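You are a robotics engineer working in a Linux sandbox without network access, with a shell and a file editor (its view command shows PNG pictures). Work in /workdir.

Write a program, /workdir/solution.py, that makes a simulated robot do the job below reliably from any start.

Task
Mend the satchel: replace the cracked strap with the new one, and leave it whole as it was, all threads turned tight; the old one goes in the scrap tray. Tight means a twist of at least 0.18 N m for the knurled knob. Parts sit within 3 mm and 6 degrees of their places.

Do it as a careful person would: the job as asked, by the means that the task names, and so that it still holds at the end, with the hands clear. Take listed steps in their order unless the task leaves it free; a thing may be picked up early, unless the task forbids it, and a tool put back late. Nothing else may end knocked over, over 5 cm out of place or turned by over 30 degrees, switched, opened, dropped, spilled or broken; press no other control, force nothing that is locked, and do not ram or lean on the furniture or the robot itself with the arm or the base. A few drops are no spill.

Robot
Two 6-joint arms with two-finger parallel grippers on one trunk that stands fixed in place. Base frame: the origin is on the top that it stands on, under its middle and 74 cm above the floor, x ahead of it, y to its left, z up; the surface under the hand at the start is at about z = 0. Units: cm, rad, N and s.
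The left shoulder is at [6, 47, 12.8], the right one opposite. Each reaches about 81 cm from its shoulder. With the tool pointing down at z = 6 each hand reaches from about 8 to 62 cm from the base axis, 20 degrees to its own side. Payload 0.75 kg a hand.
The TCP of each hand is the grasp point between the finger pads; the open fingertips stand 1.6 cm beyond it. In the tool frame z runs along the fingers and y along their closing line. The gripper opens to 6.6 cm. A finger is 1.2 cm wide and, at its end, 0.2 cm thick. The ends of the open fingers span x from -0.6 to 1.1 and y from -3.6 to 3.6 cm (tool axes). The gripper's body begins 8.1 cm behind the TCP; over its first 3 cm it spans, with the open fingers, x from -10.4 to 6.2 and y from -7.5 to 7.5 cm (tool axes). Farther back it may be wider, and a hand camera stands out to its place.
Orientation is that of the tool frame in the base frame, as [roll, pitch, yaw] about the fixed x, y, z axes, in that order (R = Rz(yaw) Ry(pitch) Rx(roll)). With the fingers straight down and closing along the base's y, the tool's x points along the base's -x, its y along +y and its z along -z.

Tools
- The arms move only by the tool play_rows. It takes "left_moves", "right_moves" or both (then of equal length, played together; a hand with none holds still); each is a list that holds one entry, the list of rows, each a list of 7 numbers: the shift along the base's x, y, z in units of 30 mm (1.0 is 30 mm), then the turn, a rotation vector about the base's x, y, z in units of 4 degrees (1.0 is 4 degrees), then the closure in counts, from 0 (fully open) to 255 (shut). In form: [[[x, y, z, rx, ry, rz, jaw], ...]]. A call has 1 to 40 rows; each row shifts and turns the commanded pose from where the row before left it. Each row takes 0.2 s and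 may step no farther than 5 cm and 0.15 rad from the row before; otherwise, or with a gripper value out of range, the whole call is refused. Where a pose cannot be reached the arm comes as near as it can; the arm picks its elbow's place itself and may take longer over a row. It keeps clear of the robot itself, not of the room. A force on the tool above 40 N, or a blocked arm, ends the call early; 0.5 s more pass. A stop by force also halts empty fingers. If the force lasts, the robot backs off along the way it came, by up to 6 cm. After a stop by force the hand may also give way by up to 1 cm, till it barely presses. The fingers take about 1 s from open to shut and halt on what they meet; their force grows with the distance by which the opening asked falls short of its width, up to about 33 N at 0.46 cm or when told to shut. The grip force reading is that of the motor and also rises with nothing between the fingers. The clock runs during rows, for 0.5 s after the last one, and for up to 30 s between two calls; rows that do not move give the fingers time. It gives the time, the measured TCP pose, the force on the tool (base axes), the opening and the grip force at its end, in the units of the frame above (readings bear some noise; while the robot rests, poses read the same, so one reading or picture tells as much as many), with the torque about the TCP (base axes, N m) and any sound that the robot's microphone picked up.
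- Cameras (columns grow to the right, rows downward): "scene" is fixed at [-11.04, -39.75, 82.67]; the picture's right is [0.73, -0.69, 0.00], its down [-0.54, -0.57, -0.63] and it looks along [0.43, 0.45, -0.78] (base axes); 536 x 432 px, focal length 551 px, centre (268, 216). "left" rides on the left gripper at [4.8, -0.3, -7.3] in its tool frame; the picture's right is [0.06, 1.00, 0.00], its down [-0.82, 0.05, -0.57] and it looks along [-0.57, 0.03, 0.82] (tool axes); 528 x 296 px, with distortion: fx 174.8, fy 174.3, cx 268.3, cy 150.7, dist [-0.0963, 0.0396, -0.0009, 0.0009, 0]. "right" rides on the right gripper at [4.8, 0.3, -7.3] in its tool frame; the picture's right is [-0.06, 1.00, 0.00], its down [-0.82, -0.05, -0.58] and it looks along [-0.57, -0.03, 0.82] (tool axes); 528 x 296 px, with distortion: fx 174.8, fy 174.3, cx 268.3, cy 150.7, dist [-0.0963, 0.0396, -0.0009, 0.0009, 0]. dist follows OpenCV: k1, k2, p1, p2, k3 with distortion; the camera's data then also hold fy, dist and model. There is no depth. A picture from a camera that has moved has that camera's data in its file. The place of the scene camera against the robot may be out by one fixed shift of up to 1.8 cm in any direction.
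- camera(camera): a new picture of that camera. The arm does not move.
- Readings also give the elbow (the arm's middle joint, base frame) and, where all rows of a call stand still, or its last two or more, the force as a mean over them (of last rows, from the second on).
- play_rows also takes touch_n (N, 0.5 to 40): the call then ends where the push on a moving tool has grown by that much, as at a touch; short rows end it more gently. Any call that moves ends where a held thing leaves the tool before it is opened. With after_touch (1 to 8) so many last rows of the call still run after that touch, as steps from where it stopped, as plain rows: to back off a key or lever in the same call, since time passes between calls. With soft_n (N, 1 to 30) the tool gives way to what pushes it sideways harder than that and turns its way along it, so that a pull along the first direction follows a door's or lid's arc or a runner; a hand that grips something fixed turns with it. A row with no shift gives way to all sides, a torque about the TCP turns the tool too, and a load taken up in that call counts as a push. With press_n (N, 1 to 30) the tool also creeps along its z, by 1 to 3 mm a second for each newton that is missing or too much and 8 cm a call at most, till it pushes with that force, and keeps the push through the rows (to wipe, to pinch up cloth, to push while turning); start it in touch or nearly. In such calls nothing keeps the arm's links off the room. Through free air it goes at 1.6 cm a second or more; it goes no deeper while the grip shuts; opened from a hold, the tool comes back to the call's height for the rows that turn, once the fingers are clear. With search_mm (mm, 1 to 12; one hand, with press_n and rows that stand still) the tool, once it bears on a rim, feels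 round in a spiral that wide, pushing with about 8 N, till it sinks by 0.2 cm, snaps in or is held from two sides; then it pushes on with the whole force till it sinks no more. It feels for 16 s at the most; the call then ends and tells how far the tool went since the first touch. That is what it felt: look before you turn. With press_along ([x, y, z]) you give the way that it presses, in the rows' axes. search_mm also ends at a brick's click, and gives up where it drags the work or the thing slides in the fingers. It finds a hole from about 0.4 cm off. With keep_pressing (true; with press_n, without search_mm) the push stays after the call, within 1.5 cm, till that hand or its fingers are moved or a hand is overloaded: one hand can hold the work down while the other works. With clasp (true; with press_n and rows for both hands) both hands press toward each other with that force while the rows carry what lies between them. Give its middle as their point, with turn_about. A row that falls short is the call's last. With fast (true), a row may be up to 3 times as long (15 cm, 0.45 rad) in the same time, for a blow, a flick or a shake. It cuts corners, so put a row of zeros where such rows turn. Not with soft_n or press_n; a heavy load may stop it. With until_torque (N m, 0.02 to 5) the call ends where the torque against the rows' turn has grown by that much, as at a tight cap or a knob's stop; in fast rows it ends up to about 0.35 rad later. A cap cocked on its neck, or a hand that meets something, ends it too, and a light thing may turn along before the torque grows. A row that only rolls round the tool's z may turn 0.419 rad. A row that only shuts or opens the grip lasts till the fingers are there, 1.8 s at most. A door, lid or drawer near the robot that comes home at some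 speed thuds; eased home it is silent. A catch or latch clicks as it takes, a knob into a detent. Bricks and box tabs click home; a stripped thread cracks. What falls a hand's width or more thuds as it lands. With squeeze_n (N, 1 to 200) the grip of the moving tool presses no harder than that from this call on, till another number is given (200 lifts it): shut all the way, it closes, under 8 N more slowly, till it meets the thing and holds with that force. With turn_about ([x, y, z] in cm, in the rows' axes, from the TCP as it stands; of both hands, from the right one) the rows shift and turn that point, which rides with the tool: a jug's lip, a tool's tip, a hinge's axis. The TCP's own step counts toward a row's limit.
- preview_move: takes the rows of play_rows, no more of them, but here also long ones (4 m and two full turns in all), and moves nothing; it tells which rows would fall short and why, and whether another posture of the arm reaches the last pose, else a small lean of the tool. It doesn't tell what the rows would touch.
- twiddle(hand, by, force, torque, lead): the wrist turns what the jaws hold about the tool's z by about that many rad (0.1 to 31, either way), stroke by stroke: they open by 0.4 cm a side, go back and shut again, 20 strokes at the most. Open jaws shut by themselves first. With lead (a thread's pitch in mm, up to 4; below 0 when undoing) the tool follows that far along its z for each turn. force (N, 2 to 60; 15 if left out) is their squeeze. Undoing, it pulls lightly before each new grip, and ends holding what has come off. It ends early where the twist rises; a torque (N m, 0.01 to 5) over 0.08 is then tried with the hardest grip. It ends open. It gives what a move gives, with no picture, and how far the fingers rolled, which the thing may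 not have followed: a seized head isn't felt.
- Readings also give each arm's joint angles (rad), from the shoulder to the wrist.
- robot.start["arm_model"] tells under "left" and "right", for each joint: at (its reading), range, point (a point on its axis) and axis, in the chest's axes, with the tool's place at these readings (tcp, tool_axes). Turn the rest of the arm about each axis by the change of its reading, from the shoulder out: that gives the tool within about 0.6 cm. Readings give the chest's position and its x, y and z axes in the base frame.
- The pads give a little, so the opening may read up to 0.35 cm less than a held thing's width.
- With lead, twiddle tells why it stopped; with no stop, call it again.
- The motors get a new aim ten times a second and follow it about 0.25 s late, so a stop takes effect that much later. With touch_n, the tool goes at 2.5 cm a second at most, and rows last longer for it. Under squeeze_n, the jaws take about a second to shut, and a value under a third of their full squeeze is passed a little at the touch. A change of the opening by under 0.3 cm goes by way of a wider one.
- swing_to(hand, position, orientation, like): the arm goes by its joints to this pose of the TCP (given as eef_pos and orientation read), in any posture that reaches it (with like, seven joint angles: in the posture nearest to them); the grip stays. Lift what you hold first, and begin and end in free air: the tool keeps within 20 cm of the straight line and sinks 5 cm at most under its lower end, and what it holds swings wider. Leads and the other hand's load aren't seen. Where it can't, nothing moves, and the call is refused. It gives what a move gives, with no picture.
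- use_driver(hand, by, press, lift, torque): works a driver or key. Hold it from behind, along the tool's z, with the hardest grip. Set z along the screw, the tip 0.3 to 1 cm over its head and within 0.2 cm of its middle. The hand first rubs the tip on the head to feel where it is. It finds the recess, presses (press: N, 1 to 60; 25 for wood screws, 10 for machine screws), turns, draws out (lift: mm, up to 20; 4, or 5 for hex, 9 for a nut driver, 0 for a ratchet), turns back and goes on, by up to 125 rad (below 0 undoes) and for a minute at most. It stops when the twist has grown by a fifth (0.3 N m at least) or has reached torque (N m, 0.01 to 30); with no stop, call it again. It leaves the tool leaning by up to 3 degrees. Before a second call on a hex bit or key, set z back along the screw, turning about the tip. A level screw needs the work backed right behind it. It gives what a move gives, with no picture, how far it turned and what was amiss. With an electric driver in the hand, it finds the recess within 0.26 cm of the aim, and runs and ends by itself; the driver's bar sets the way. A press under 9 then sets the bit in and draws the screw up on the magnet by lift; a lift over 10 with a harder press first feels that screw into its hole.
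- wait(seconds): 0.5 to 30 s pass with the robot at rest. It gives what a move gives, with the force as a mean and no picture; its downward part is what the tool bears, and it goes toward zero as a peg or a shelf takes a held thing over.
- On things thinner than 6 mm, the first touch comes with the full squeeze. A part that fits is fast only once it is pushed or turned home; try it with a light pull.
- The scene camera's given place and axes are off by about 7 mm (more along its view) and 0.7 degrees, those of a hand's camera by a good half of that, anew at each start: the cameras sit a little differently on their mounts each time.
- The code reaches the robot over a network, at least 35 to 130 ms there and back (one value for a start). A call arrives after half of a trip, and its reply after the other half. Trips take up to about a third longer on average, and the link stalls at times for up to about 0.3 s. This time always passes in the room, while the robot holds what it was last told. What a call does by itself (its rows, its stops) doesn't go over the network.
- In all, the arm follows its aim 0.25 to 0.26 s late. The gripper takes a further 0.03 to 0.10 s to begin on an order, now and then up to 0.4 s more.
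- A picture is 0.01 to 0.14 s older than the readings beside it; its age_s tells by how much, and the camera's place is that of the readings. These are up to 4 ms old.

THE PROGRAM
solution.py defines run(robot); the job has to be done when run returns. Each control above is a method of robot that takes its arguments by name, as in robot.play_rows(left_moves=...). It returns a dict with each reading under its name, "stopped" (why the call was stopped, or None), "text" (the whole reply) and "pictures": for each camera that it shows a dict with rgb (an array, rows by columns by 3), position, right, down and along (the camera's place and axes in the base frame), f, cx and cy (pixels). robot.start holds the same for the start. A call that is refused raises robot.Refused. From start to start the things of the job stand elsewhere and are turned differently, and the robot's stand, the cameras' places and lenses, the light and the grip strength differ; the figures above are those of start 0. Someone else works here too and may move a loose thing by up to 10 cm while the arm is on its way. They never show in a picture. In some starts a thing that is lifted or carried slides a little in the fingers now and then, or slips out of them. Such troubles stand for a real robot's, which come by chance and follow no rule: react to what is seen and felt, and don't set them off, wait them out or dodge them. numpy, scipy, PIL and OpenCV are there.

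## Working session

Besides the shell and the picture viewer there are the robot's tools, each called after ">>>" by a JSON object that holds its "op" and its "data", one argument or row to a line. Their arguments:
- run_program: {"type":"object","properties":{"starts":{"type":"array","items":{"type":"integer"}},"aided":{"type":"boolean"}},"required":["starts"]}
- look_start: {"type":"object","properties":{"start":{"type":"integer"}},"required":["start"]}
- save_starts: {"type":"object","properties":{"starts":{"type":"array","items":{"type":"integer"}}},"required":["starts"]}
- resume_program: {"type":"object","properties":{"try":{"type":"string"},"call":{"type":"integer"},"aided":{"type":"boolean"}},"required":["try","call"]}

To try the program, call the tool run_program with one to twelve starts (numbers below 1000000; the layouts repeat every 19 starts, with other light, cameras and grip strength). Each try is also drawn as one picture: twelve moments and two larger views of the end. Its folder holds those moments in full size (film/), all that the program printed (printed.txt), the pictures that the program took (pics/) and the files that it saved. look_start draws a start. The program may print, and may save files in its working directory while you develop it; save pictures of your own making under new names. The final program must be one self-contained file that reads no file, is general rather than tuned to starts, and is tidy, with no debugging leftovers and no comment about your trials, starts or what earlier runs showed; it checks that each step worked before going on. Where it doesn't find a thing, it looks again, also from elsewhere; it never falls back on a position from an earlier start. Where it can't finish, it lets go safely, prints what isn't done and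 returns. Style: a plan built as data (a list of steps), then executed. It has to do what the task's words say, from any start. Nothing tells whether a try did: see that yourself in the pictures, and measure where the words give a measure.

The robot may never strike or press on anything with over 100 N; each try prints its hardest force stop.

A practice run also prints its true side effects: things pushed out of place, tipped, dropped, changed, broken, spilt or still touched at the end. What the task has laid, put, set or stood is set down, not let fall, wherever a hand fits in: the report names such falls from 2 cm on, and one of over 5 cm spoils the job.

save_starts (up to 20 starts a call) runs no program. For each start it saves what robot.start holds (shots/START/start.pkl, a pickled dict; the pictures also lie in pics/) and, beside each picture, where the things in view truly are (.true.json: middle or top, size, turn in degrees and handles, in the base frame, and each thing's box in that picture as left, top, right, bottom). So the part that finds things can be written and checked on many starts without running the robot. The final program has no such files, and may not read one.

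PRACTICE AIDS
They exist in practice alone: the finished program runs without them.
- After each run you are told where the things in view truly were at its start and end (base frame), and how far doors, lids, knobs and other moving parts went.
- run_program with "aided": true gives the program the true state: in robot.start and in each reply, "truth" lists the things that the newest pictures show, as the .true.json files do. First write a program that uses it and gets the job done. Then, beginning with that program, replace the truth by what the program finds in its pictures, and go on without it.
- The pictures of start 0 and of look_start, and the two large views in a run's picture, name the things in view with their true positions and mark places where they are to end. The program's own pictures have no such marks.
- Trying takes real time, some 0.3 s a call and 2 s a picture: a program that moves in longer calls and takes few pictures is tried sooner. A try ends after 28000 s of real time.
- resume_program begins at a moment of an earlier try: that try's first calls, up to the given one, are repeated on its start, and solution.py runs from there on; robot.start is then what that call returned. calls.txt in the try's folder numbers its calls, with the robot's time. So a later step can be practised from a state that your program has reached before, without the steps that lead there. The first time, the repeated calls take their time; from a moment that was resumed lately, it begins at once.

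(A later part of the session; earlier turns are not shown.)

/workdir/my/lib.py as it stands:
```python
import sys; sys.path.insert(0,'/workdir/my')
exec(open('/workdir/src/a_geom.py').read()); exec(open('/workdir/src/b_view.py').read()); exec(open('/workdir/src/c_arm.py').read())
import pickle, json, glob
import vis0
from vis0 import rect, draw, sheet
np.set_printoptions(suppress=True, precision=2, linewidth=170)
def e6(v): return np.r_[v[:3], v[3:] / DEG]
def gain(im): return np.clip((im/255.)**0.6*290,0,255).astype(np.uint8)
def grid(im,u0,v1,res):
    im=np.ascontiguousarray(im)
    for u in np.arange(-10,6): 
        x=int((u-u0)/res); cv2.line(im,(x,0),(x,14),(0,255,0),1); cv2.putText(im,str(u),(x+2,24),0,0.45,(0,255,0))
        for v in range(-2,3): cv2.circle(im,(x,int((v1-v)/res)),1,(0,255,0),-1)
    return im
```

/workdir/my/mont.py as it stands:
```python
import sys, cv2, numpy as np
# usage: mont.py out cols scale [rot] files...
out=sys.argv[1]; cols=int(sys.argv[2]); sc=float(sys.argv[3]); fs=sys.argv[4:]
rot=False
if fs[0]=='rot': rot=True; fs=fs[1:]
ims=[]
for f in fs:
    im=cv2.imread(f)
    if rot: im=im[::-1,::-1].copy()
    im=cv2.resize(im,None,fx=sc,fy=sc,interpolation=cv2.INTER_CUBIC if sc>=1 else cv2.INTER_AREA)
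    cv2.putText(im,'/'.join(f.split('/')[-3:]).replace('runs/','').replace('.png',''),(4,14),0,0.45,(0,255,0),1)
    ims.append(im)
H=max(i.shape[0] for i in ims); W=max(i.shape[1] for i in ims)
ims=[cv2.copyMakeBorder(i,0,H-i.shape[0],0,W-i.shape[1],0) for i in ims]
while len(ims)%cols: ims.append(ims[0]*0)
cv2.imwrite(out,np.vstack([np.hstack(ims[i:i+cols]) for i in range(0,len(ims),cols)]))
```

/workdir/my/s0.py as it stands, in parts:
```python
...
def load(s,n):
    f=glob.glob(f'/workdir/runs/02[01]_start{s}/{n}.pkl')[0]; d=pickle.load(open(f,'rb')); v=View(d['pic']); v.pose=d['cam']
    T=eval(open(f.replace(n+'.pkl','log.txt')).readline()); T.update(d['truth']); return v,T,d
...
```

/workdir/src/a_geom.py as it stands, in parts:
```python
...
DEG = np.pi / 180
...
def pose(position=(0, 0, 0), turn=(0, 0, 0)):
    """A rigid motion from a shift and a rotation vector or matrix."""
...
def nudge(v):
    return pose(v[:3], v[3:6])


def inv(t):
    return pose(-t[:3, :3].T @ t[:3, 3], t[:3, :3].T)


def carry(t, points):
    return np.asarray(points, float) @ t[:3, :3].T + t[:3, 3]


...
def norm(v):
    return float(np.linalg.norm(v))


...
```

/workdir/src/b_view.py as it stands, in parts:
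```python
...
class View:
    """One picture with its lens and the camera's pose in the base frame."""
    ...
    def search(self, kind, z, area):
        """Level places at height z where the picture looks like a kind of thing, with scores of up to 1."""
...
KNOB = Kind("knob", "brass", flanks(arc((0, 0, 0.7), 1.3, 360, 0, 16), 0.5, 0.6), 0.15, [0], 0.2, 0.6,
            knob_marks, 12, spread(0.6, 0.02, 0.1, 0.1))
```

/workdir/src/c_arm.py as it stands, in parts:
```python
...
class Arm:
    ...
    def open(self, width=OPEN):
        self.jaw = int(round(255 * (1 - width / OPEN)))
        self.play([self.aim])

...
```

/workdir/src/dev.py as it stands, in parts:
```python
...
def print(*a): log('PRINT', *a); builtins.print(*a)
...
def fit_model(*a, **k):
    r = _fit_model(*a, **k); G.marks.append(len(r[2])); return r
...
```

```bash
cd /workdir && cut -c1-215 runs/026_start14/log.txt | sed -n '/pick up the knob/,$p'; echo; cut -c1-215 runs/026_start5/log.txt | sed -n '/pick up the knob/,$p'
```

```text
 345.9  ===== pick up the knob call 191
 349.3  PIC p30
 349.3  search knob 5.994585699368024 [(1.0, 24.1, -6.8, 0.0), (1.0, 24.1, -6.6, 0.0), (1.0, 24.1, -6.4, 0.0)]
 349.3  fit True [24, 23, 26, 24] place [24.17 -6.81  6.01  0.   -0.   -0.  ] r in knob [ 0.23  0.05  4.46 -0.44  0.32 15.82] F [1.4 3.7 0.8] tw -0.05 w 4.15
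 351.2  PIC p31
 351.2  fit True [20] place [24.17 -6.82  6.01  0.01 -0.01 -0.  ] r in knob [-0.03 -0.1   3.16 -0.19  0.15  0.18] F [1.  1.3 1.1] tw 0.05 w 4.15
 356.5  settle 2 miss [ 0.   -0.01  0.03  0.01 -0.06  0.06]
 360.4  sink False [(0.15, 1.5), (0.39, 1.5), (0.54, 2.1), (0.77, 2.5)] r in knob [-0.03  0.03  1.71  0.01 -0.08  0.04] F [0.6 1.  2.5] tw 0.05 w 4.15
 362.6  shut 20 r in knob [-0.03 -0.03  1.7  -0.21 -0.08  0.01] F [-0.2  0.3  0.2] tw 0.03 w 2.5 19.5
 364.6  rise 2 1.91 r in knob [-0.05 -0.1   3.61 -0.28 -0.15  0.07] F [ 0.6 -1.3 -2.3] tw 0.03 w 2.5
 364.6  ===== start the knob on its thread call 206
 366.2  PIC p32 knur ([21.5, -1.6, 8.7], -86.0, 0)
 366.2  fit True [66] place [20.29 -1.61  5.98 -0.01 -0.01 15.78] r in satch [0.08 0.03 4.23 0.4  0.04 0.07] F [-2.  -4.3 -2.1] tw -0.04 w 2.5
 366.2  locate knob [13, 13] [-0.2  -0.03 -0.08  0.   -0.    0.  ]
 380.3  settle 7 miss [-0.1  -0.11 -0.07 -0.52  0.1   0.21]
 381.3  sink True [(0.0, 11.6)] r in satch [ 0.05 -0.04  3.21 -0.48  0.24  0.1 ] F [ 0.8 -4.  11.6] tw 0.08 w 2.5
 388.1  roll_to -2.95 r in satch [   0.05   -0.07    3.23   -0.45   -0.44 -135.16] F [-1.3 -0.4  0.8] tw -0.01 w 2.5
 397.4  roll_to 2.95 r in satch [   0.03   -0.07    3.16   -0.52   -0.32 -112.02] F [0.1 0.8 2.5] tw 0.09 w 2.5
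 398.6  rise 0.45 0.01 r in satch [  -0.11   -0.34    3.18   -1.5    -0.8  -112.17] F [ -0.1  -3.1 -11.7] tw -0.00 w 2.5
 400.4  ===== turn the knob tight call 223
 403.8  roll_to 0.9858364726911544 r in satch [-0.07 -0.35  3.17 -1.32  0.53 -0.49] F [-0.6 -0.1 -0.1] tw -0.06 w 4.0
 405.0  PIC p33 leat ([24.0, -1.3, 3.6], -74.0, 0) new ([18.6, -2.9, 6.6], -74.0, 0) knur ([21.2, -2.1, 7.7], 163.0, 0)
 405.0  fit True [80] place [20.24 -2.04  5.98 -0.   -0.01 16.1 ] r in satch [ 0.17  0.35  2.8  -0.22  0.07 -0.55] F [ 0.9  3.1 -0.8] tw -0.03 w 4.0
 415.1  settle 5 miss [-0.01 -0.03 -0.06 -0.07 -0.12  0.23]
 422.1  roll_to -2.95 r in satch [  -0.02   -0.06    2.25    0.02   -0.28 -135.39] F [-1.1 -1.7 -0.3] tw -0.03 w 4.0
 423.3  shut 200 r in satch [  -0.06   -0.03    2.26    0.04   -0.23 -134.98] F [ 0.1 -0.4  0. ] tw -0.01 w 2.45 32.7
 450.2  feel False 6 7 13 8 4 6 8 7 7 6 6 10 9 5 5 6 9 7 7 7 9 8 7 7 7 3 6 r in satch [ -0.03  -0.19   2.17  -0.42  -0.29 -83.69] F [-1.3 -3.3  0.5] tw 0.06 w 2.45
 453.8  roll_to 0.9779774923506743 r in satch [ 0.05 -0.08  2.2  -0.09 -0.12 -0.3 ] F [0.1 0.9 0.3] tw -0.02 w 3.95
 455.0  PIC p34 leat ([24.0, -1.4, 3.6], -74.0, 0) new ([18.6, -3.0, 6.6], -74.0, 0) knur ([21.1, -2.2, 7.6], -146.0, 0)
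 455.0  fit True [81] place [20.2  -2.18  5.98 -0.   -0.01 16.16] r in satch [ 0.02  0.13  2.72 -0.13  0.25  0.17] F [-1.5 -0.3 -2. ] tw -0.01 w 3.95
 461.2  settle 3 miss [ 0.04 -0.    0.01  0.05  0.02  0.1 ]
 468.1  roll_to -2.95 r in satch [   0.02   -0.02    2.33   -0.05    0.12 -135.57] F [0.5 0.9 0.4] tw -0.06 w 3.95
 469.3  shut 200 r in satch [  -0.03   -0.02    2.33   -0.17    0.23 -135.15] F [0.6 1.  0.2] tw -0.02 w 2.45 32.8
 497.2  feel False 5 6 4 7 4 3 4 7 7 3 9 9 9 5 7 9 6 4 8 6 6 4 7 6 9 9 6 r in satch [  0.02  -0.08   2.27  -0.23  -0.01 -84.17] F [-0.1  0.3 -0.1] tw 0.06 w 2.45
 500.8  roll_to 0.9765453736911356 r in satch [ 0.03  0.01  2.27  0.11  0.05 -0.52] F [-0.6  1.2  0.8] tw -0.00 w 4.05
 501.9  PIC p35 new ([18.6, -3.1, 6.6], -74.0, 0) knur ([21.1, -2.3, 7.5], -95.0, 0)
 501.9  fit True [80] place [20.2  -2.2   5.98 -0.   -0.01 16.18] r in satch [ 0.04 -0.08  2.7  -0.07 -0.13 -0.03] F [ 0.9  1.2 -1. ] tw -0.04 w 4.05
 504.1  settle 1 miss [-0.04  0.    0.05  0.1  -0.06  0.02]
 510.9  roll_to -2.95 r in satch [   0.01    0.04    2.36    0.24    0.21 -135.46] F [-0.5  1.7  0.2] tw -0.06 w 4.05
 512.1  shut 200 r in satch [   0.01    0.      2.35    0.16    0.06 -135.08] F [ 0.8  2.7 -0.4] tw -0.04 w 2.48 32.7
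 540.0  feel False 3 8 8 5 3 5 7 5 10 4 7 8 3 8 5 5 5 6 6 6 9 9 8 5 4 1 6 r in satch [ -0.02   0.     2.26   0.04  -0.04 -83.72] F [ 0.   0.7 -0.3] tw 0.06 w 2.48
 543.5  roll_to 0.9761687600843869 r in satch [ 0.01 -0.02  2.27 -0.02 -0.16 -0.65] F [0.  1.1 0.7] tw -0.04 w 3.98
 544.7  PIC p36 leat ([24.0, -1.5, 3.6], -74.0, 0) knur ([21.1, -2.3, 7.5], -44.0, 0)
 544.7  fit True [82] place [20.17 -2.23  5.98 -0.   -0.01 16.19] r in satch [-0.08  0.04  2.69 -0.13  0.38  0.25] F [ 0.1  0.6 -1.6] tw -0.04 w 3.98
 552.9  settle 4 miss [-0.05  0.03  0.07 -0.03 -0.03  0.08]
 559.7  roll_to -2.95 r in satch [  -0.04    0.05    2.39   -0.01    0.01 -135.69] F [ 0.7  0.3 -0.2] tw -0.03 w 3.98
 560.9  shut 200 r in satch [  -0.02   -0.02    2.39   -0.09   -0.09 -135.35] F [-0.7 -0.9 -0.8] tw -0.02 w 2.5 32.9
 588.2  feel False 4 8 5 6 5 9 7 8 7 7 8 8 11 10 8 8 6 8 9 5 9 6 2 11 5 8 8 r in satch [  0.    -0.05   2.31  -0.22  -0.11 -83.9 ] F [ 1.1 -0.3  2.3] tw 0.08 w 2.48
 591.8  roll_to 0.9769752963655953 r in satch [-0.01  0.01  2.33 -0.02  0.07 -0.43] F [ 0.   1.3 -0.3] tw -0.04 w 3.98
 593.0  PIC p37 knur ([21.1, -2.3, 7.4], 8.0, 0)
 593.0  fit True [79] place [20.16 -2.24  5.98 -0.   -0.01 16.14] r in satch [-0.05 -0.06  2.68 -0.28  0.19 -0.09] F [-0.7  0.4 -1.4] tw -0.04 w 3.98
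 595.1  settle 1 miss [ 0.02 -0.01  0.04  0.15  0.03 -0.09]
 601.9  roll_to -2.95 r in satch [   0.02   -0.03    2.36    0.05    0.17 -135.41] F [ 0.5  1.1 -1. ] tw -0.04 w 3.98
 603.0  shut 200 r in satch [   0.03    0.01    2.36    0.18    0.23 -135.25] F [0.6 1.4 0.4] tw 0.04 w 2.5 33.2
 630.4  feel False 5 11 9 4 9 8 6 7 5 8 10 8 7 8 3 10 7 8 9 6 9 7 7 8 11 8 6 r in satch [  0.01  -0.02   2.26   0.06   0.17 -83.76] F [ 0.1  0.4 -0.2] tw 0.06 w 2.5
 634.2  roll_to 0.9776064988936604 r in satch [ 0.02 -0.04  2.29  0.09 -0.05 -0.8 ] F [ 0.2  0.9 -0.6] tw -0.07 w 4.0
 635.4  PIC p38 knur ([21.1, -2.3, 7.3], 59.0, 0)
 635.4  fit True [79] place [20.15 -2.26  5.98 -0.   -0.01 16.21] r in satch [-0.02 -0.07  2.66 -0.29  0.26 -0.06] F [ 0.9  0.  -2.1] tw -0.09 w 4.0
 645.5  settle 5 miss [-0.01  0.   -0.02  0.03 -0.15 -0.01]
 652.3  roll_to -2.95 r in satch [   0.01   -0.05    2.32    0.16   -0.22 -135.75] F [0.4 0.3 0.1] tw -0.04 w 4.0
 653.3  shut 200 r in satch [  -0.04   -0.08    2.32   -0.07   -0.26 -134.99] F [-0.9 -0.9  0.2] tw -0.07 w 2.5 33.1
 686.5  feel False 8 0 4 7 7 8 6 9 8 5 7 5 10 7 8 7 5 9 4 5 4 7 6 6 8 20 .25 .26 .29 .30 .30 .26 .24 .15 .16 r in satch [ -0.03  -0.08   2.23   0.04  -0.29 -92.84] F [0.2 0.2 2.4] tw 0.16 w 2.5
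 690.4  roll_to 0.9764813132186156 r in satch [-0.01 -0.08  2.28 -0.16 -0.23 -0.47] F [-0.3 -0.9 -0.2] tw -0.05 w 4.0
 691.6  PIC p39 leat ([23.9, -1.6, 3.6], -74.0, 0) new ([18.5, -3.2, 6.6], -74.0, 0) knur ([21.1, -2.4, 7.2], 113.0, 0)
 691.6  fit True [82] place [20.13 -2.33  5.98 -0.   -0.01 16.19] r in satch [-0.01  0.09  2.69 -0.02  0.07 -0.04] F [-0.7 -1.4 -1. ] tw -0.06 w 4.0
 695.8  settle 2 miss [ 0.    0.01 -0.03 -0.03  0.07  0.01]
 702.7  roll_to -2.95 r in satch [   0.02   -0.03    2.25   -0.16   -0.13 -135.72] F [-1.2 -0.8 -0.4] tw -0.03 w 4.0
 703.9  shut 200 r in satch [  -0.03   -0.04    2.25   -0.32   -0.08 -135.25] F [-0.2  0.3 -0.2] tw -0.05 w 2.5 33.0
 704.9  feel True 38 r in satch [  -0.01   -0.01    2.26   -0.17   -0.11 -145.27] F [0.2 0.6 0.1] tw 0.38 w 2.5
 707.9  rise 3 2.98 r in satch [  -0.02    0.01    5.26   -0.33   -0.12 -145.96] F [ 0.3 -0.5 -1.6] tw -0.02 w 4.0
 707.9  ===== check the work and clear the hands call 465
 721.3  PIC p40 knur ([21.1, -2.4, 7.2], 110.0, 0)
 721.3  fit True [97] place [20.12 -2.31  5.98 -0.   -0.01 16.13] r in satch [-2.89  0.04  4.98  0.04 -0.11  0.12] F [ 1.7  1.3 -0.1] tw 0.03 w 4.0
 721.3  locate new strap [52, 52] [-0.06 -0.06 -0.03  0.2  -1.42 -0.13]

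 455.8  ===== pick up the knob call 237
 458.7  PIC p33
 458.7  search knob 5.992086734106243 [(1.0, 28.3, -8.4, 0.0), (1.0, 28.5, -8.2, 0.0), (1.0, 28.5, -8.0, 0.0)]
 458.7  fit True [21, 21, 18, 16] place [28.63 -8.03  5.99  0.03  0.02  3.62] r in knob [ 0.03 -0.16  4.83 -0.16  0.21 -0.04] F [0.8 3.2 0. ] tw -0.08 w 4.18
 460.2  PIC p34
 460.2  fit True [22] place [28.59 -8.06  5.99  0.04  0.02  3.62] r in knob [ 0.09 -0.09  3.18 -0.17  0.06  0.11] F [1.2 1.  1.1] tw 0.02 w 4.18
 463.5  settle 1 miss [-0.03  0.02  0.04 -0.05 -0.15  0.09]
 467.3  sink False [(0.1, 1.3), (0.43, 0.6), (0.59, 2.0), (0.79, 1.2)] r in knob [-0.09 -0.02  1.7  -0.12 -0.1   0.26] F [0.2 0.5 1.2] tw -0.04 w 4.18
 469.7  shut 20 r in knob [-0.14 -0.06  1.66 -0.15 -0.03  0.33] F [0.7 0.9 0.4] tw -0.06 w 2.51 18.9
 471.7  rise 2 1.81 r in knob [-0.21 -0.15  3.47 -0.38  0.16  0.28] F [-0.6 -0.5 -2. ] tw 0.01 w 2.51
 471.7  ===== start the knob on its thread call 251
 473.2  PIC p35 knur ([26.6, -1.8, 8.6], 171.0, 0)
 473.2  fit True [78] place [25.84 -2.21  5.99  0.03  0.03  3.59] r in satch [-0.26 -0.07  3.5  -0.33 -0.05  0.1 ] F [-1.  -4.2 -1.1] tw 0.02 w 2.51
 473.2  locate knob [15, 15] [ 0.07 -0.01 -0.05 -0.    0.    0.  ]
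 477.3  settle 2 miss [ 0.   -0.03 -0.08 -0.02  0.01 -0.03]
 480.2  sink True [(0.16, 1.0), (0.33, 4.3), (0.34, 6.9)] r in satch [-0.26  0.02  2.8  -0.   -0.02  0.05] F [ 0.3 -0.7  6.9] tw -0.03 w 2.51
 483.8  STOPPED stopped in row 12 (right hand): the held thing left the tool; the commanded pose is now the measured one w 0.0 F [0.  0.  0.8] 
 483.8  TROUBLE stopped in row 12 (right hand): the held thing left the tool; the commanded pose is now the measured one
 483.8  PRINT Could not start the knob on its thread: stopped in row 12 (right hand): the held thing left the tool; the commanded pose is now the measured one
```

```bash
cd /workdir && grep -E "^TRY|down 0.85|true knurled|knob in satchel" runs/017_start14/log.txt | cut -c1-150 | awk '/^TRY/{print; n=0; next} /down 0.85/{print; f=1; next} /true knurled/{print; next} /knob in satchel/{n++; if(n==1||n==3) print}' | sed -n '4,42p'; grep -E "PIC p(29|3[0-2])|PIC p2[0-9].*leat|PIC p1[0-9].*knur" runs/026_start14/log.txt | cut -c1-200
```

```text
    true knurled knob [26.0, -8.6, 6.8] -109.0 0 [6.0, 7.6]
    true knurled knob [21.0, -2.8, 8.5] -109.0 0 [7.7, 9.3]
      knob in satchel [-0.13 -0.25  1.72 -0.41  0.01 -0.06]
TRY 0.1 0
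      knob in satchel [ 0.13  0.02  1.47  0.09  0.02 -0.12]
   down 0.85 t 408.8 tool [ 0.02 -0.07  2.94  0.19  0.15 -0.27] lead [-2. -1. -6. -4. -5.  5.] F [-0.9, -0.8, 9.1] M [-0.17, 0.06, 0.08] w 2.5 19.1  
      knob in satchel [-0.02 -0.05  1.06  0.1   0.09 -0.03]
    true knurled knob [21.1, -2.6, 7.8] -108.0 0 [7.0, 8.6]
TRY 0.2 0
      knob in satchel [ 0.17  0.    1.55  0.07 -0.1   0.15]
   down 0.85 t 420.8 tool [ 0.24 -0.03  3.01  0.32 -0.08 -0.33] lead [-2. -1. -1. -0. -3. -3.] F [-0.4, 0.1, 8.4] M [-0.15, 0.02, 0.0] w 2.5 18.8  
      knob in satchel [ 0.21 -0.01  1.13  0.23 -0.14 -0.08]
    true knurled knob [21.4, -2.5, 7.9] -108.0 3 [7.0, 8.8]
TRY 0.3 0
      knob in satchel [ 0.35 -0.02  1.47 -0.15 -0.04 -0.04]
   down 0.85 t 432.6 tool [ 0.33 -0.09  3.03  0.04  0.   -0.3 ] lead [ 0. -2.  1.  3. -9. -5.] F [0.5, 0.4, 8.5] M [-0.13, 0.08, 0.02] w 2.5 18.9  
      knob in satchel [ 0.29 -0.08  1.15 -0.05 -0.05 -0.05]
    true knurled knob [21.3, -2.9, 7.9] -107.0 5 [7.0, 8.9]
TRY 0 0.15
      knob in satchel [-0.01  0.12  1.54 -0.15 -0.15 -0.2 ]
   down 0.85 t 446.5 tool [-0.   -0.03  2.94 -0.17 -0.01 -0.36] lead [ -1.  -2. -19.   6.  -9.  -8.] F [-1.8, -6.1, 1.4] M [0.1, -0.04, -0.07] w 2.5 1
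      knob in satchel [-0.04 -0.02  1.06 -0.26 -0.07 -0.12]
    true knurled knob [21.0, -2.9, 7.8] -107.0 0 [7.0, 8.6]
TRY 0 -0.25
      knob in satchel [ 0.01 -0.27  1.49  0.12 -0.12  0.01]
   down 0.85 t 456.4 tool [-0.01 -0.35  3.09  0.09 -0.12 -0.25] lead [ -1.   1. -13.   3.  -8.  -2.] F [-1.3, -5.5, 4.6] M [-0.06, 0.08, 0.04] w 2.5 1
      knob in satchel [-0.05 -0.34  1.21  0.   -0.18 -0.  ]
    true knurled knob [21.1, -3.3, 8.0] -107.0 1 [7.1, 8.8]
TRY -0.15 0
      knob in satchel [-0.11 -0.    1.44  0.09  0.13 -0.02]
   down 0.85 t 464.3 tool [-0.13 -0.09  2.96  0.12 -0.08 -0.29] lead [  1.  -1. -18.   2.  -4.  -3.] F [-0.5, -2.2, 4.5] M [-0.16, 0.0, 0.0] w 2.5 19.
      knob in satchel [-0.16 -0.08  1.08  0.03 -0.14 -0.04]
    true knurled knob [20.8, -3.4, 7.8] -107.0 0 [7.0, 8.6]
TRY 0 0
      knob in satchel [-0.04 -0.02  1.38 -0.12  0.09  0.27]
   down 0.85 t 472.2 tool [ 0.06 -0.06  3.03  0.24 -0.26 -0.24] lead [-2.  0. -3.  5. -3. -5.] F [1.1, 0.2, 9.7] M [-0.17, 0.05, 0.01] w 2.5 19.3  
      knob in satchel [ 0.03 -0.04  1.15  0.15 -0.32 -0.  ]
    true knurled knob [21.0, -3.4, 7.9] -106.0 4 [7.0, 8.9]
    true knurled knob [20.9, -3.6, 7.8] 138.0 0 [7.0, 8.6]
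 101.1  PIC p10 leat ([24.2, -0.8, 3.6], -74.0, 0) knur ([21.3, -1.6, 7.5], -144.0, 0) crac ([18.8, -2.4, 6.6], -74.0, 0)
 125.7  PIC p11 leat ([24.2, -0.9, 3.6], -74.0, 0) knur ([21.3, -1.7, 7.6], -167.0, 0)
 152.1  PIC p12 leat ([24.1, -0.9, 3.6], -74.0, 0) knur ([21.3, -1.7, 7.7], 170.0, 0) crac ([18.7, -2.4, 6.6], -74.0, 0)
 180.8  PIC p13 knur ([21.3, -1.7, 7.8], 146.0, 0)
 234.0  PIC p14 knur ([25.3, -6.8, 6.8], -102.0, 0)
 345.9  PIC p29 new ([18.7, -2.4, 6.6], -75.0, 0)
 349.3  PIC p30
 351.2  PIC p31
 366.2  PIC p32 knur ([21.5, -1.6, 8.7], -86.0, 0)
```

```bash
cd /workdir && python my/mont.py my/a.png 3 1 runs/026_start14/p30.png runs/026_start14/p31.png runs/026_start14/p32.png runs/026_start5/p33.png runs/026_start5/p34.png runs/026_start5/p35.png; cut -c1-215 runs/026_start5/log.txt | sed -n '/set the knob aside/,/pick up the knob/p' | grep -v "PIC\|search"
```

```text
 294.7  ===== set the knob aside call 130
 316.4  sink True [(0.12, 0.5), (0.27, 0.9), (0.43, 1.1), (0.66, 0.4), (0.73, 6.4)] r in satch [ 2.41 -6.03  1.6  -0.04  0.13  0.08] F [-1.  -0.4  6.4] tw 0.02 w 2.51
 320.1  rise 3 2.9 r in satch [ 2.41 -6.01  4.52 -0.27  0.33  0.02] F [-1.  0. -2.] tw 0.02 w 3.71
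 321.3  fit True [72] place [25.79 -2.22  6.    0.02  0.03  3.88] r in satch [ 0.03 -4.02  5.96 -0.11 -0.22 -0.  ] F [-1.1  0.  -1.1] tw 0.04 w 3.71
 321.3  locate knob [22, 22] [-0.1   0.17  0.   -0.01 -0.   -0.  ]
 325.6  ===== find the scrap tray call 145
 331.1  fit True [55, 55, 55, 55] place [20.55 24.15 -0.82  0.3   0.13 -1.61] l in scrap [-2.83  0.52 11.03 -0.03 -0.06 -5.1 ] F [ 1.3 -1.7  0.6] tw -0.06 w 6.59
 331.1  ===== take off the cracked strap call 150
 337.9  fit True [114, 114, 114, 114] place [26.25 -1.65  6.    0.02  0.03  3.37] l in satch [-2.78 -0.05 13.22 -0.66 -0.09  0.16] F [-2.   5.2 -1.5] tw -0.03 w 6.59
 339.8  fit True [93, 93, 93, 93] place [26.26 -1.63  6.    0.04  0.03  3.5 ] l in satch [-1.91 -0.01  5.91  0.03 -0.01  0.07] F [0.1 1.1 0.4] tw 0.01 w 6.59
 342.3  fit True [102] place [26.29 -1.59  5.99  0.03  0.03  2.83] l in satch [-3.54 -0.09  3.51  0.08 -0.01 -0.23] F [ 1.7 -5.  -0.8] tw -0.05 w 4.99
 349.5  settle 3 miss [ 0.02 -0.01  0.04  0.03  0.18  0.05]
 353.3  sink False [(0.09, 1.3), (0.37, 0.7), (0.51, 0.6), (0.68, 1.4)] l in satch [-3.5  -0.08  1.96 -0.13  0.08  0.06] F [-0.1 -0.4  1.4] tw -0.05 w 4.99
 355.4  shut 20 l in satch [-3.52 -0.08  1.95 -0.13  0.15  0.07] F [ 0.2 -1.3  2.4] tw 0.06 w 3.62 18.8
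 357.4  rise 1.6 1.47 l in satch [-3.53 -0.07  3.42 -0.03  0.13  0.05] F [-0.3 -0.2 -2. ] tw 0.02 w 3.62
 357.4  ===== lay the cracked strap in the scrap tray call 169
 364.3  fit True [25, 26] place [20.12 24.71 -0.37 -0.02  1.04 -2.44] l in scrap [-5.86 -0.3  10.75  0.11 -1.05  0.76] F [ 0.9 -1.9 -0.6] tw -0.02 w 3.62
 371.1  sink True [(0.24, 0.6), (0.44, 1.4), (0.61, 2.7), (0.65, 10.6)] l in scrap [-0.93 -0.03  2.47 -0.13 -0.17  0.19] F [-0.2  0.8 10.6] tw 0.06 w 3.62
 374.9  rise 3 3.05 l in scrap [-0.97 -0.07  5.53 -0.2  -0.2   0.12] F [ 0.3 -0.4 -2.3] tw -0.01 w 4.82
 376.6  fit True [48] place [20.16 24.66 -0.4   0.09  0.81 -2.7 ] l in scrap [-3.1   0.13 12.02 -0.24 -0.    0.1 ] F [ 0.6 -0.1 -1.7] tw -0.04 w 4.82
 379.9  ===== pick up the new strap call 185
 390.0  fit True [49, 48, 35, 35, 50, 50, 37, 35] place [ 20.44 -27.06   0.74   2.17  -0.14 107.77] r in new s [-1.38  0.24 11.35  2.05  3.85 -4.43] F [-0.1  0.9  1.1] tw -0.02 w 6.59
 391.9  fit True [42, 43, 34, 34, 41, 43, 34, 35] place [ 20.41 -27.14   0.82   3.85   2.22 107.82] r in new s [-1.77  0.47  7.99 -3.48  1.53  0.08] F [-0.6 -0.4 -0.3] tw -0.05 w 6.59
 395.0  fit True [50] place [ 20.39 -27.07   0.82   2.92   1.17 107.59] r in new s [-3.59 -0.34  4.6   1.01 -0.2   0.27] F [-0.8  0.4  1. ] tw -0.00 w 4.45
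 410.1  settle 7 miss [ 0.09  0.03  0.03 -0.    0.05 -0.04]
 411.0  sink True [(0.02, 10.5)] r in new s [-3.56 -0.1   2.62 -0.12 -0.03 -0.03] F [ 0.3 -0.5 10.5] tw -0.02 w 4.42
 412.9  shut 20 r in new s [-3.51 -0.07  2.66 -0.15 -0.1  -0.26] F [-0.3 -0.2  0.8] tw -0.00 w 3.62 18.4
 414.9  rise 1.5 1.49 r in new s [-3.5   0.08  4.14  0.09 -0.15 -0.19] F [ 0.7 -0.5 -1.6] tw 0.01 w 3.62
 414.9  ===== fit the new strap call 208
 424.5  fit True [68, 68, 68, 68] place [25.81 -2.17  6.    0.04  0.03  3.63] r in satch [-1.46  0.35  6.83 -0.21  0.06 -0.1 ] F [-1.4 -4.4 -0.7] tw 0.03 w 3.62
 426.1  fit True [103] place [25.81 -2.17  6.    0.03  0.03  3.62] r in satch [-3.47  0.01  4.72 -0.04 -0.06  0.08] F [ 1.2  4.1 -1. ] tw 0.05 w 3.62
 426.1  locate new strap [54, 54] [ 0.11 -0.04  0.05 -0.24  0.38  0.06]
 427.4  fit True [95] place [25.8  -2.18  6.    0.03  0.03  3.66] r in satch [-3.56  0.03  4.26  0.15 -0.44  0.11] F [2.  4.5 0.5] tw 0.06 w 3.62
 427.4  locate new strap [54, 53] [ 0.   -0.   -0.    0.06 -0.07 -0.01]
 441.4  settle 7 miss [ 0.06  0.09  0.06 -0.03 -0.12 -0.14]
 451.0  sink True [(0.18, 0.2), (0.37, 0.6), (0.64, 0.7), (0.73, 1.4), (0.92, -0.2), (1.14, 1.0), (1.43, 1.0), (1.56, 2.2), (1.66, 3.4), (1.68, 5.1)] r in satch [-3.68  0.1   2.46  0.21 -0.4   0.04] F [ 1.1 -2.5  5.
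 454.7  rise 2.5 2.38 r in satch [-3.71 -0.02  4.86 -0.05 -0.33  0.03] F [ 0.2 -0.4 -2.4] tw -0.04 w 5.01
 455.8  fit True [101] place [25.79 -2.2   6.    0.03  0.03  3.62] r in satch [-3.03 -0.05  4.96 -0.01 -0.07  0.06] F [-2.  -4.3 -0.1] tw 0.01 w 5.01
 455.8  locate new strap [54, 54] [-0.    0.06 -0.02 -0.45 -1.35  0.07]
 455.8  ===== pick up the knob call 237
```

View /workdir/my/a.png

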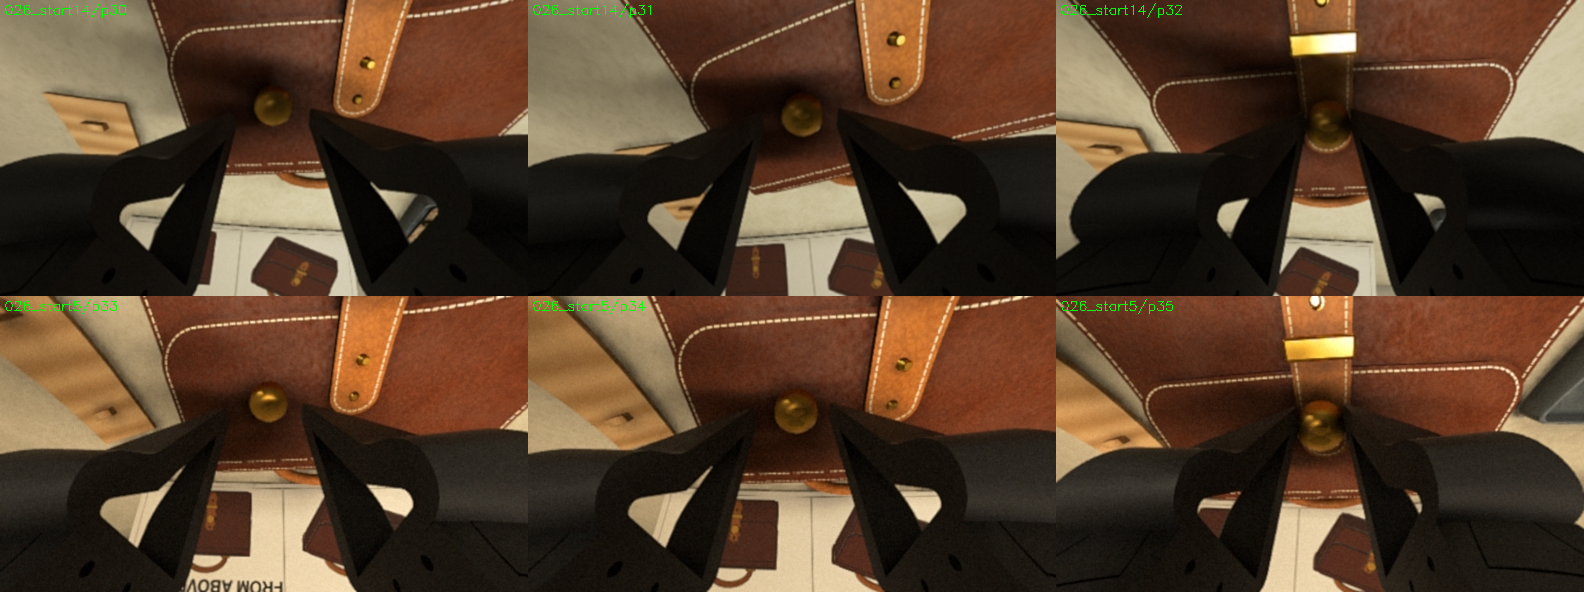

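```bash
cd /workdir && python my/mont.py my/a.png 3 1 runs/026_start5/p2[78].png runs/026_start5/p29.png runs/020_start23/n2.png runs/021_start35/n2.png runs/021_start37/n2.png runs/020_start20/n2.png runs/020_start21/n2.png runs/020_start22/n2.png runs/020_start25/n2.png runs/020_start26/n2.png runs/020_start27/n2.png; grep -E "rise|PIC p(0[89]|1[0-7])" runs/026_start5/log.txt | head -16 | cut -c1-190
```

```text
  45.9  PIC p08 knur ([26.7, -1.4, 7.3], -110.0, 0)
  74.0  PIC p09 leat ([29.7, -1.3, 3.6], -86.0, 0) knur ([26.7, -1.5, 7.4], -135.0, 0)
 102.2  PIC p10 knur ([26.7, -1.5, 7.5], -158.0, 0) crac ([24.1, -1.7, 6.6], -86.0, 0)
 126.5  PIC p11 leat ([29.6, -1.3, 3.6], -86.0, 0) knur ([26.7, -1.5, 7.6], 179.0, 0) crac ([24.0, -1.7, 6.6], -86.0, 0)
 158.6  PIC p12 leat ([29.6, -1.4, 3.6], -86.0, 0) knur ([26.7, -1.6, 7.7], 156.0, 0)
 188.9  PIC p13 knur ([26.6, -1.6, 7.8], 133.0, 0) crac ([24.0, -1.8, 6.6], -86.0, 0)
 206.2  rise 0.45 0.25 r in satch [  -0.09   -0.11    2.98   -0.39   -0.18 -129.73] F [ 0.4 -0.3 -1.7] tw 0.02 w 2.51
 215.4  PIC p14 knur ([26.6, -1.6, 7.8], 110.0, 0)
 232.5  rise 0.45 0.24 r in satch [  -0.05   -0.05    3.03   -0.3     0.01 -129.68] F [-0.7  0.3 -2. ] tw 0.01 w 2.51
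 241.6  PIC p15 knur ([26.6, -1.6, 7.8], 88.0, 0)
 258.9  rise 0.45 0.21 r in satch [   0.02   -0.06    2.84   -0.32   -0.28 -129.71] F [ 1.1  0.9 -1.5] tw -0.01 w 2.5
 267.9  PIC p16 knur ([26.6, -1.7, 7.8], 65.0, 0)
 292.9  rise 0.45 0.33 r in satch [  -0.05   -0.15    2.99   -0.27   -0.05 -130.13] F [ 0.1 -1.  -2.1] tw 0.00 w 2.51
 294.7  rise 0.8 0.62 r in satch [  -0.12   -0.25    3.61   -0.68   -0.31 -130.11] F [ 0.   0.8 -1.5] tw -0.04 w 2.51
 320.1  rise 3 2.9 r in satch [ 2.41 -6.01  4.52 -0.27  0.33  0.02] F [-1.  0. -2.] tw 0.02 w 3.71
 321.3  PIC p17 leat ([29.6, -1.5, 3.6], -86.0, 0) knur ([29.5, -7.5, 6.8], 171.0, 0) crac ([24.0, -1.9, 6.6], -86.0, 0)
```

View /workdir/my/a.png

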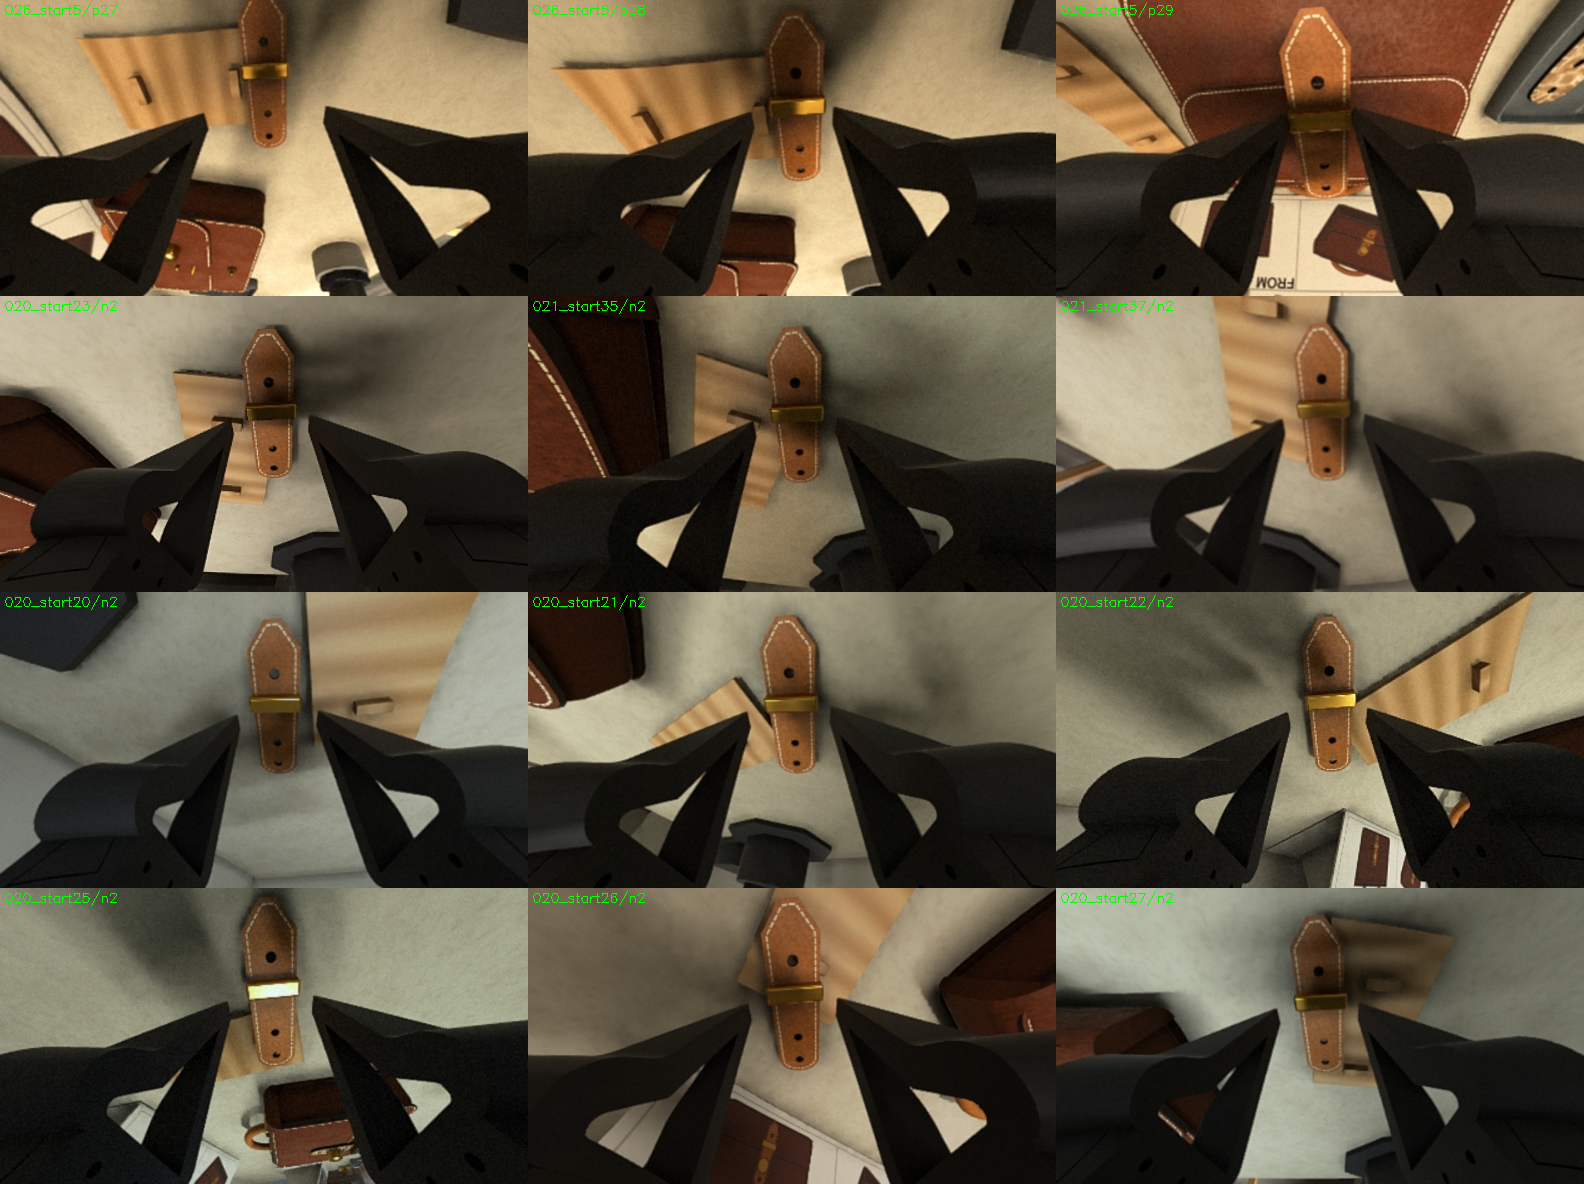

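```bash
cd /workdir && cat > my/kn1.py <<'EOF'
exec(open('/workdir/my/lib.py').read())
import sys
def sat_true(k): return pose((*k['centre'][:2],6),(k['yaw']+90)*DEG*Z)@pose((-3,0,0))
for run in sys.argv[1:]:
  T={}
  for f in sorted(glob.glob(f'/workdir/runs/{run}/p*.pkl')):
    d=pickle.load(open(f,'rb')); T.update(d['truth'])
    if d['kind']!='satchel' or 'knurled knob' not in d['truth'] or 2.3<d['width']<2.7: continue
    v=View(d['pic']); v.pose=d['cam']; k=T['knurled knob']
    if 'foot_top_z' not in k: continue
    rel=carry(inv(sat_true(T['leather satchel'])),[*k['centre'][:2],k['centre'][2]-0.8]); est=carry(d['place'],rel)
    x,y=d['place'][:2,3]
    hits=sorted(v.search(KNOB,est[2],((x-14,x+14),(y-16,y+16))),key=lambda h:-h[0])
    out=[];seen=[]
    for s,p in hits:
        if any(norm(p[:3,3]-q)<1.5 for q in seen): continue
        seen.append(p[:3,3]); base=inv(v.pose)@p
        fv,_,m=fit_model(v,lambda w:base@nudge(w),knob_marks,np.zeros(6),np.diag(KNOB.sd**2),(14,8,5,3,3,2))
        e=carry(inv(d['place']),(p@nudge(fv))[:3,3])-rel
        out.append(f'{s:.2f}/{len(m)} ({e[0]:.2f},{e[1]:.2f})')
    print(f[-18:-4],d['side'][0],'tool',carry(inv(d['place']),d['tool'][:3,3]).round(0),'knob',rel.round(1),*out[:3])
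EOF
python my/kn1.py 026_start14 026_start5
```

```text
26_start14/p04 r tool [-2. -0. 12.] knob [-0.  -0.   0.4] 1.00/35 (-0.24,-0.47)
26_start14/p05 r tool [-2.  0.  6.] knob [-0.  -0.   0.4] 1.00/34 (-0.04,0.02) 0.69/4 (-4.59,0.62) 0.69/7 (9.99,1.64)
26_start14/p06 r tool [-0. -0.  4.] knob [-0.  -0.   0.4] 1.00/30 (0.00,-0.08) 0.66/6 (10.08,-1.31) 0.62/6 (10.09,1.96)
26_start14/p07 r tool [ 0. -0.  3.] knob [-0.  -0.   0.4] 1.00/28 (0.03,0.00) 0.65/5 (1.34,-14.47) 0.61/2 (0.52,9.61)
26_start14/p08 r tool [-0. -0.  3.] knob [-0.  -0.   0.5] 1.00/23 (0.02,0.00) 0.70/4 (6.25,9.39) 0.65/4 (5.95,-9.33)
26_start14/p09 r tool [ 0. -0.  3.] knob [-0.  -0.   0.6] 1.00/29 (-0.00,-0.03) 0.64/3 (1.23,-14.08) 0.62/0 (0.30,9.91)
26_start14/p10 r tool [-0. -0.  3.] knob [-0.   0.   0.7] 1.00/31 (-0.01,-0.11) 0.64/4 (1.25,-13.98) 0.62/3 (7.52,8.85)
26_start14/p11 r tool [-0. -0.  3.] knob [-0.   0.   0.8] 1.00/25 (0.04,-0.04) 0.64/0 (0.52,9.81) 0.63/3 (1.23,-13.80)
26_start14/p12 r tool [-0. -0.  3.] knob [0.1 0.  0.9] 1.00/30 (-0.10,-0.06) 0.66/4 (0.93,-14.33) 0.61/1 (0.31,9.04)
26_start14/p13 r tool [-0.  0.  3.] knob [0.1 0.  1. ] 1.00/28 (-0.12,-0.03) 0.63/3 (1.08,-13.50) 0.60/0 (-0.12,9.37)
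26_start14/p14 r tool [-0. -4.  6.] knob [ 2.5 -6.   0. ] 1.00/23 (0.02,0.04) 0.63/7 (6.23,3.23)
26_start14/p17 l tool [-2.  0. 12.] knob [ 2.5 -6.   0. ] 1.00/21 (0.67,-0.05)
26_start14/p18 l tool [-2.  0.  6.] knob [ 2.5 -6.   0. ] 0.92/10 (0.74,0.90) 0.67/6 (-5.63,7.13) 0.66/7 (7.98,6.64)
26_start14/p19 l tool [-4. -0.  4.] knob [ 2.5 -6.   0. ] 0.73/2 (-5.58,7.06) 0.64/4 (-2.34,-9.34)
26_start14/p22 r tool [ -3. -27.  13.] knob [ 2.5 -6.   0. ] 1.00/28 (0.09,0.00) 0.69/5 (8.28,5.78) 0.67/5 (7.50,2.77)
26_start14/p26 r tool [-2. -0.  7.] knob [ 2.5 -6.   0. ] 0.90/12 (-2.42,7.55) 0.86/14 (-1.72,4.08) 0.74/5 (-5.29,7.22)
26_start14/p27 r tool [-4.  0.  4.] knob [ 2.5 -6.   0. ] 0.94/11 (-4.47,4.77) 0.87/9 (-5.41,7.04) 0.80/4 (2.55,16.59)
26_start14/p28 r tool [-4. -0.  3.] knob [ 2.5 -6.   0. ] 0.89/9 (-5.74,5.11) 0.78/4 (2.46,16.59) 0.76/8 (-5.81,6.96)
26_start14/p29 r tool [-3. -0.  5.] knob [ 2.5 -6.   0. ] 0.80/7 (-5.77,6.63) 0.72/8 (-1.40,5.88) 0.69/8 (7.73,6.25)
26_start14/p33 r tool [-0. -0.  3.] knob [0.1 0.  0.9] 1.00/14 (-0.39,-0.33)
26_start14/p34 r tool [-0. -0.  3.] knob [-0.   0.   0.8] 1.00/12 (-0.15,-0.14) 0.63/4 (1.12,-13.80) 0.60/4 (-0.64,8.87)
26_start14/p35 r tool [ 0. -0.  3.] knob [-0.  -0.1  0.7] 1.00/12 (0.02,0.05) 0.64/4 (1.23,-13.96) 0.60/1 (0.23,9.26)
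26_start14/p36 r tool [-0.  0.  3.] knob [-0.   0.   0.7] 1.00/15 (-0.01,-0.06) 0.74/7 (-2.22,-0.18) 0.64/4 (5.40,8.76)
26_start14/p37 r tool [-0. -0.  3.] knob [-0.   0.   0.6] 1.00/11 (-0.01,-0.07) 0.84/5 (-2.16,-0.12) 0.62/3 (1.23,-14.10)
26_start14/p38 r tool [-0. -0.  3.] knob [-0.   0.   0.5] 1.00/11 (-0.08,-0.03) 0.80/9 (-2.13,-0.10) 0.60/4 (1.32,-14.34)
26_start14/p39 r tool [-0.  0.  3.] knob [0.1 0.  0.4] 0.99/12 (-0.10,-0.12) 0.62/4 (1.35,-14.13)
26_start14/p40 r tool [-3.  0.  5.] knob [0.1 0.  0.4] 1.00/23 (-0.12,-0.04) 0.83/4 (-4.63,-0.50) 0.67/11 (8.37,-15.89)
026_start5/p04 r tool [-2. -0. 12.] knob [-0.   0.   0.4] 1.00/36 (0.34,-0.43) 0.74/12 (-6.93,-16.20) 0.62/6 (-2.89,0.58)
026_start5/p05 r tool [-2. -0.  6.] knob [-0.   0.   0.4] 1.00/27 (-0.06,-0.10) 0.74/6 (8.06,0.39) 0.66/6 (10.06,-1.23)
026_start5/p06 r tool [-0.  0.  4.] knob [-0.   0.   0.4] 1.00/32 (0.01,-0.02) 0.67/6 (10.06,-1.41) 0.61/4 (-4.26,0.51)
026_start5/p07 r tool [0. 0. 3.] knob [-0.   0.   0.4] 1.00/32 (-0.01,-0.02)
026_start5/p08 r tool [ 0. -0.  3.] knob [-0.   0.   0.5] 1.00/27 (-0.05,-0.02) 0.65/4 (-0.48,9.57) 0.61/5 (-4.54,0.51)
026_start5/p09 r tool [-0. -0.  3.] knob [-0.   0.   0.6] 1.00/26 (-0.04,-0.10) 0.64/3 (-0.16,9.40)
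026_start5/p10 r tool [ 0. -0.  3.] knob [-0.   0.   0.7] 1.00/27 (0.02,-0.04) 0.63/3 (0.09,9.37) 0.60/5 (6.97,-1.00)
026_start5/p11 r tool [-0. -0.  3.] knob [0.1 0.  0.8] 1.00/27 (-0.13,-0.07) 0.62/3 (-0.38,9.20)
026_start5/p12 r tool [-0. -0.  3.] knob [0.1 0.  0.9] 1.00/24 (-0.08,-0.01) 0.62/5 (-0.84,9.21) 0.61/4 (-3.92,0.46)
026_start5/p13 r tool [ 0. -0.  3.] knob [-0.  0.  1.] 1.00/24 (0.01,-0.07) 0.62/2 (-0.24,8.96)
026_start5/p14 r tool [0. 0. 3.] knob [-0.  0.  1.] 1.00/25 (0.02,-0.04) 0.64/9 (-0.88,9.06)
026_start5/p15 r tool [ 0. -0.  3.] knob [-0.  0.  1.] 1.00/31 (0.03,0.04) 0.62/2 (-0.33,9.13)
026_start5/p16 r tool [-0. -0.  3.] knob [-0.  -0.1  1. ] 1.00/25 (-0.02,0.00) 0.66/8 (-0.91,9.10)
026_start5/p17 r tool [-0. -4.  6.] knob [ 2.5 -6.   0. ] 1.00/22 (-0.19,0.09) 0.80/6 (8.10,2.50) 0.63/6 (8.59,5.59)
026_start5/p20 l tool [-2.  0. 12.] knob [ 2.5 -6.   0. ] 1.00/25 (0.21,0.54) 0.67/8 (7.89,2.41) 0.62/6 (8.66,8.21)
026_start5/p21 l tool [-2.  0.  6.] knob [ 2.5 -6.   0. ] 0.84/7 (0.67,1.14) 0.71/6 (8.10,6.24)
026_start5/p22 l tool [-4.  0.  3.] knob [ 2.5 -6.   0. ] 0.75/5 (-6.18,6.73)
026_start5/p25 r tool [ -3. -26.  13.] knob [ 2.5 -6.   0. ] 0.97/31 (-0.14,-0.01) 0.67/5 (-0.82,-8.50)
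026_start5/p29 r tool [-2. -0.  7.] knob [ 2.5 -6.   0. ] 0.93/11 (-2.62,3.95) 0.86/10 (-2.86,6.92) 0.61/8 (5.71,8.13)
026_start5/p30 r tool [-3.  0.  5.] knob [ 2.5 -6.   0. ] 0.90/9 (-5.35,4.75) 0.84/10 (-5.16,6.86) 0.70/1 (3.75,16.58)
026_start5/p31 r tool [-4.  0.  4.] knob [ 2.5 -6.   0. ] 0.87/9 (-5.54,6.83) 0.87/9 (-5.74,4.89) 0.76/5 (3.17,16.28)
026_start5/p32 r tool [-3. -0.  5.] knob [ 2.5 -6.   0. ] 0.84/8 (-5.51,5.97) 0.71/12 (-0.14,0.04) 0.68/11 (-0.94,6.11)
```

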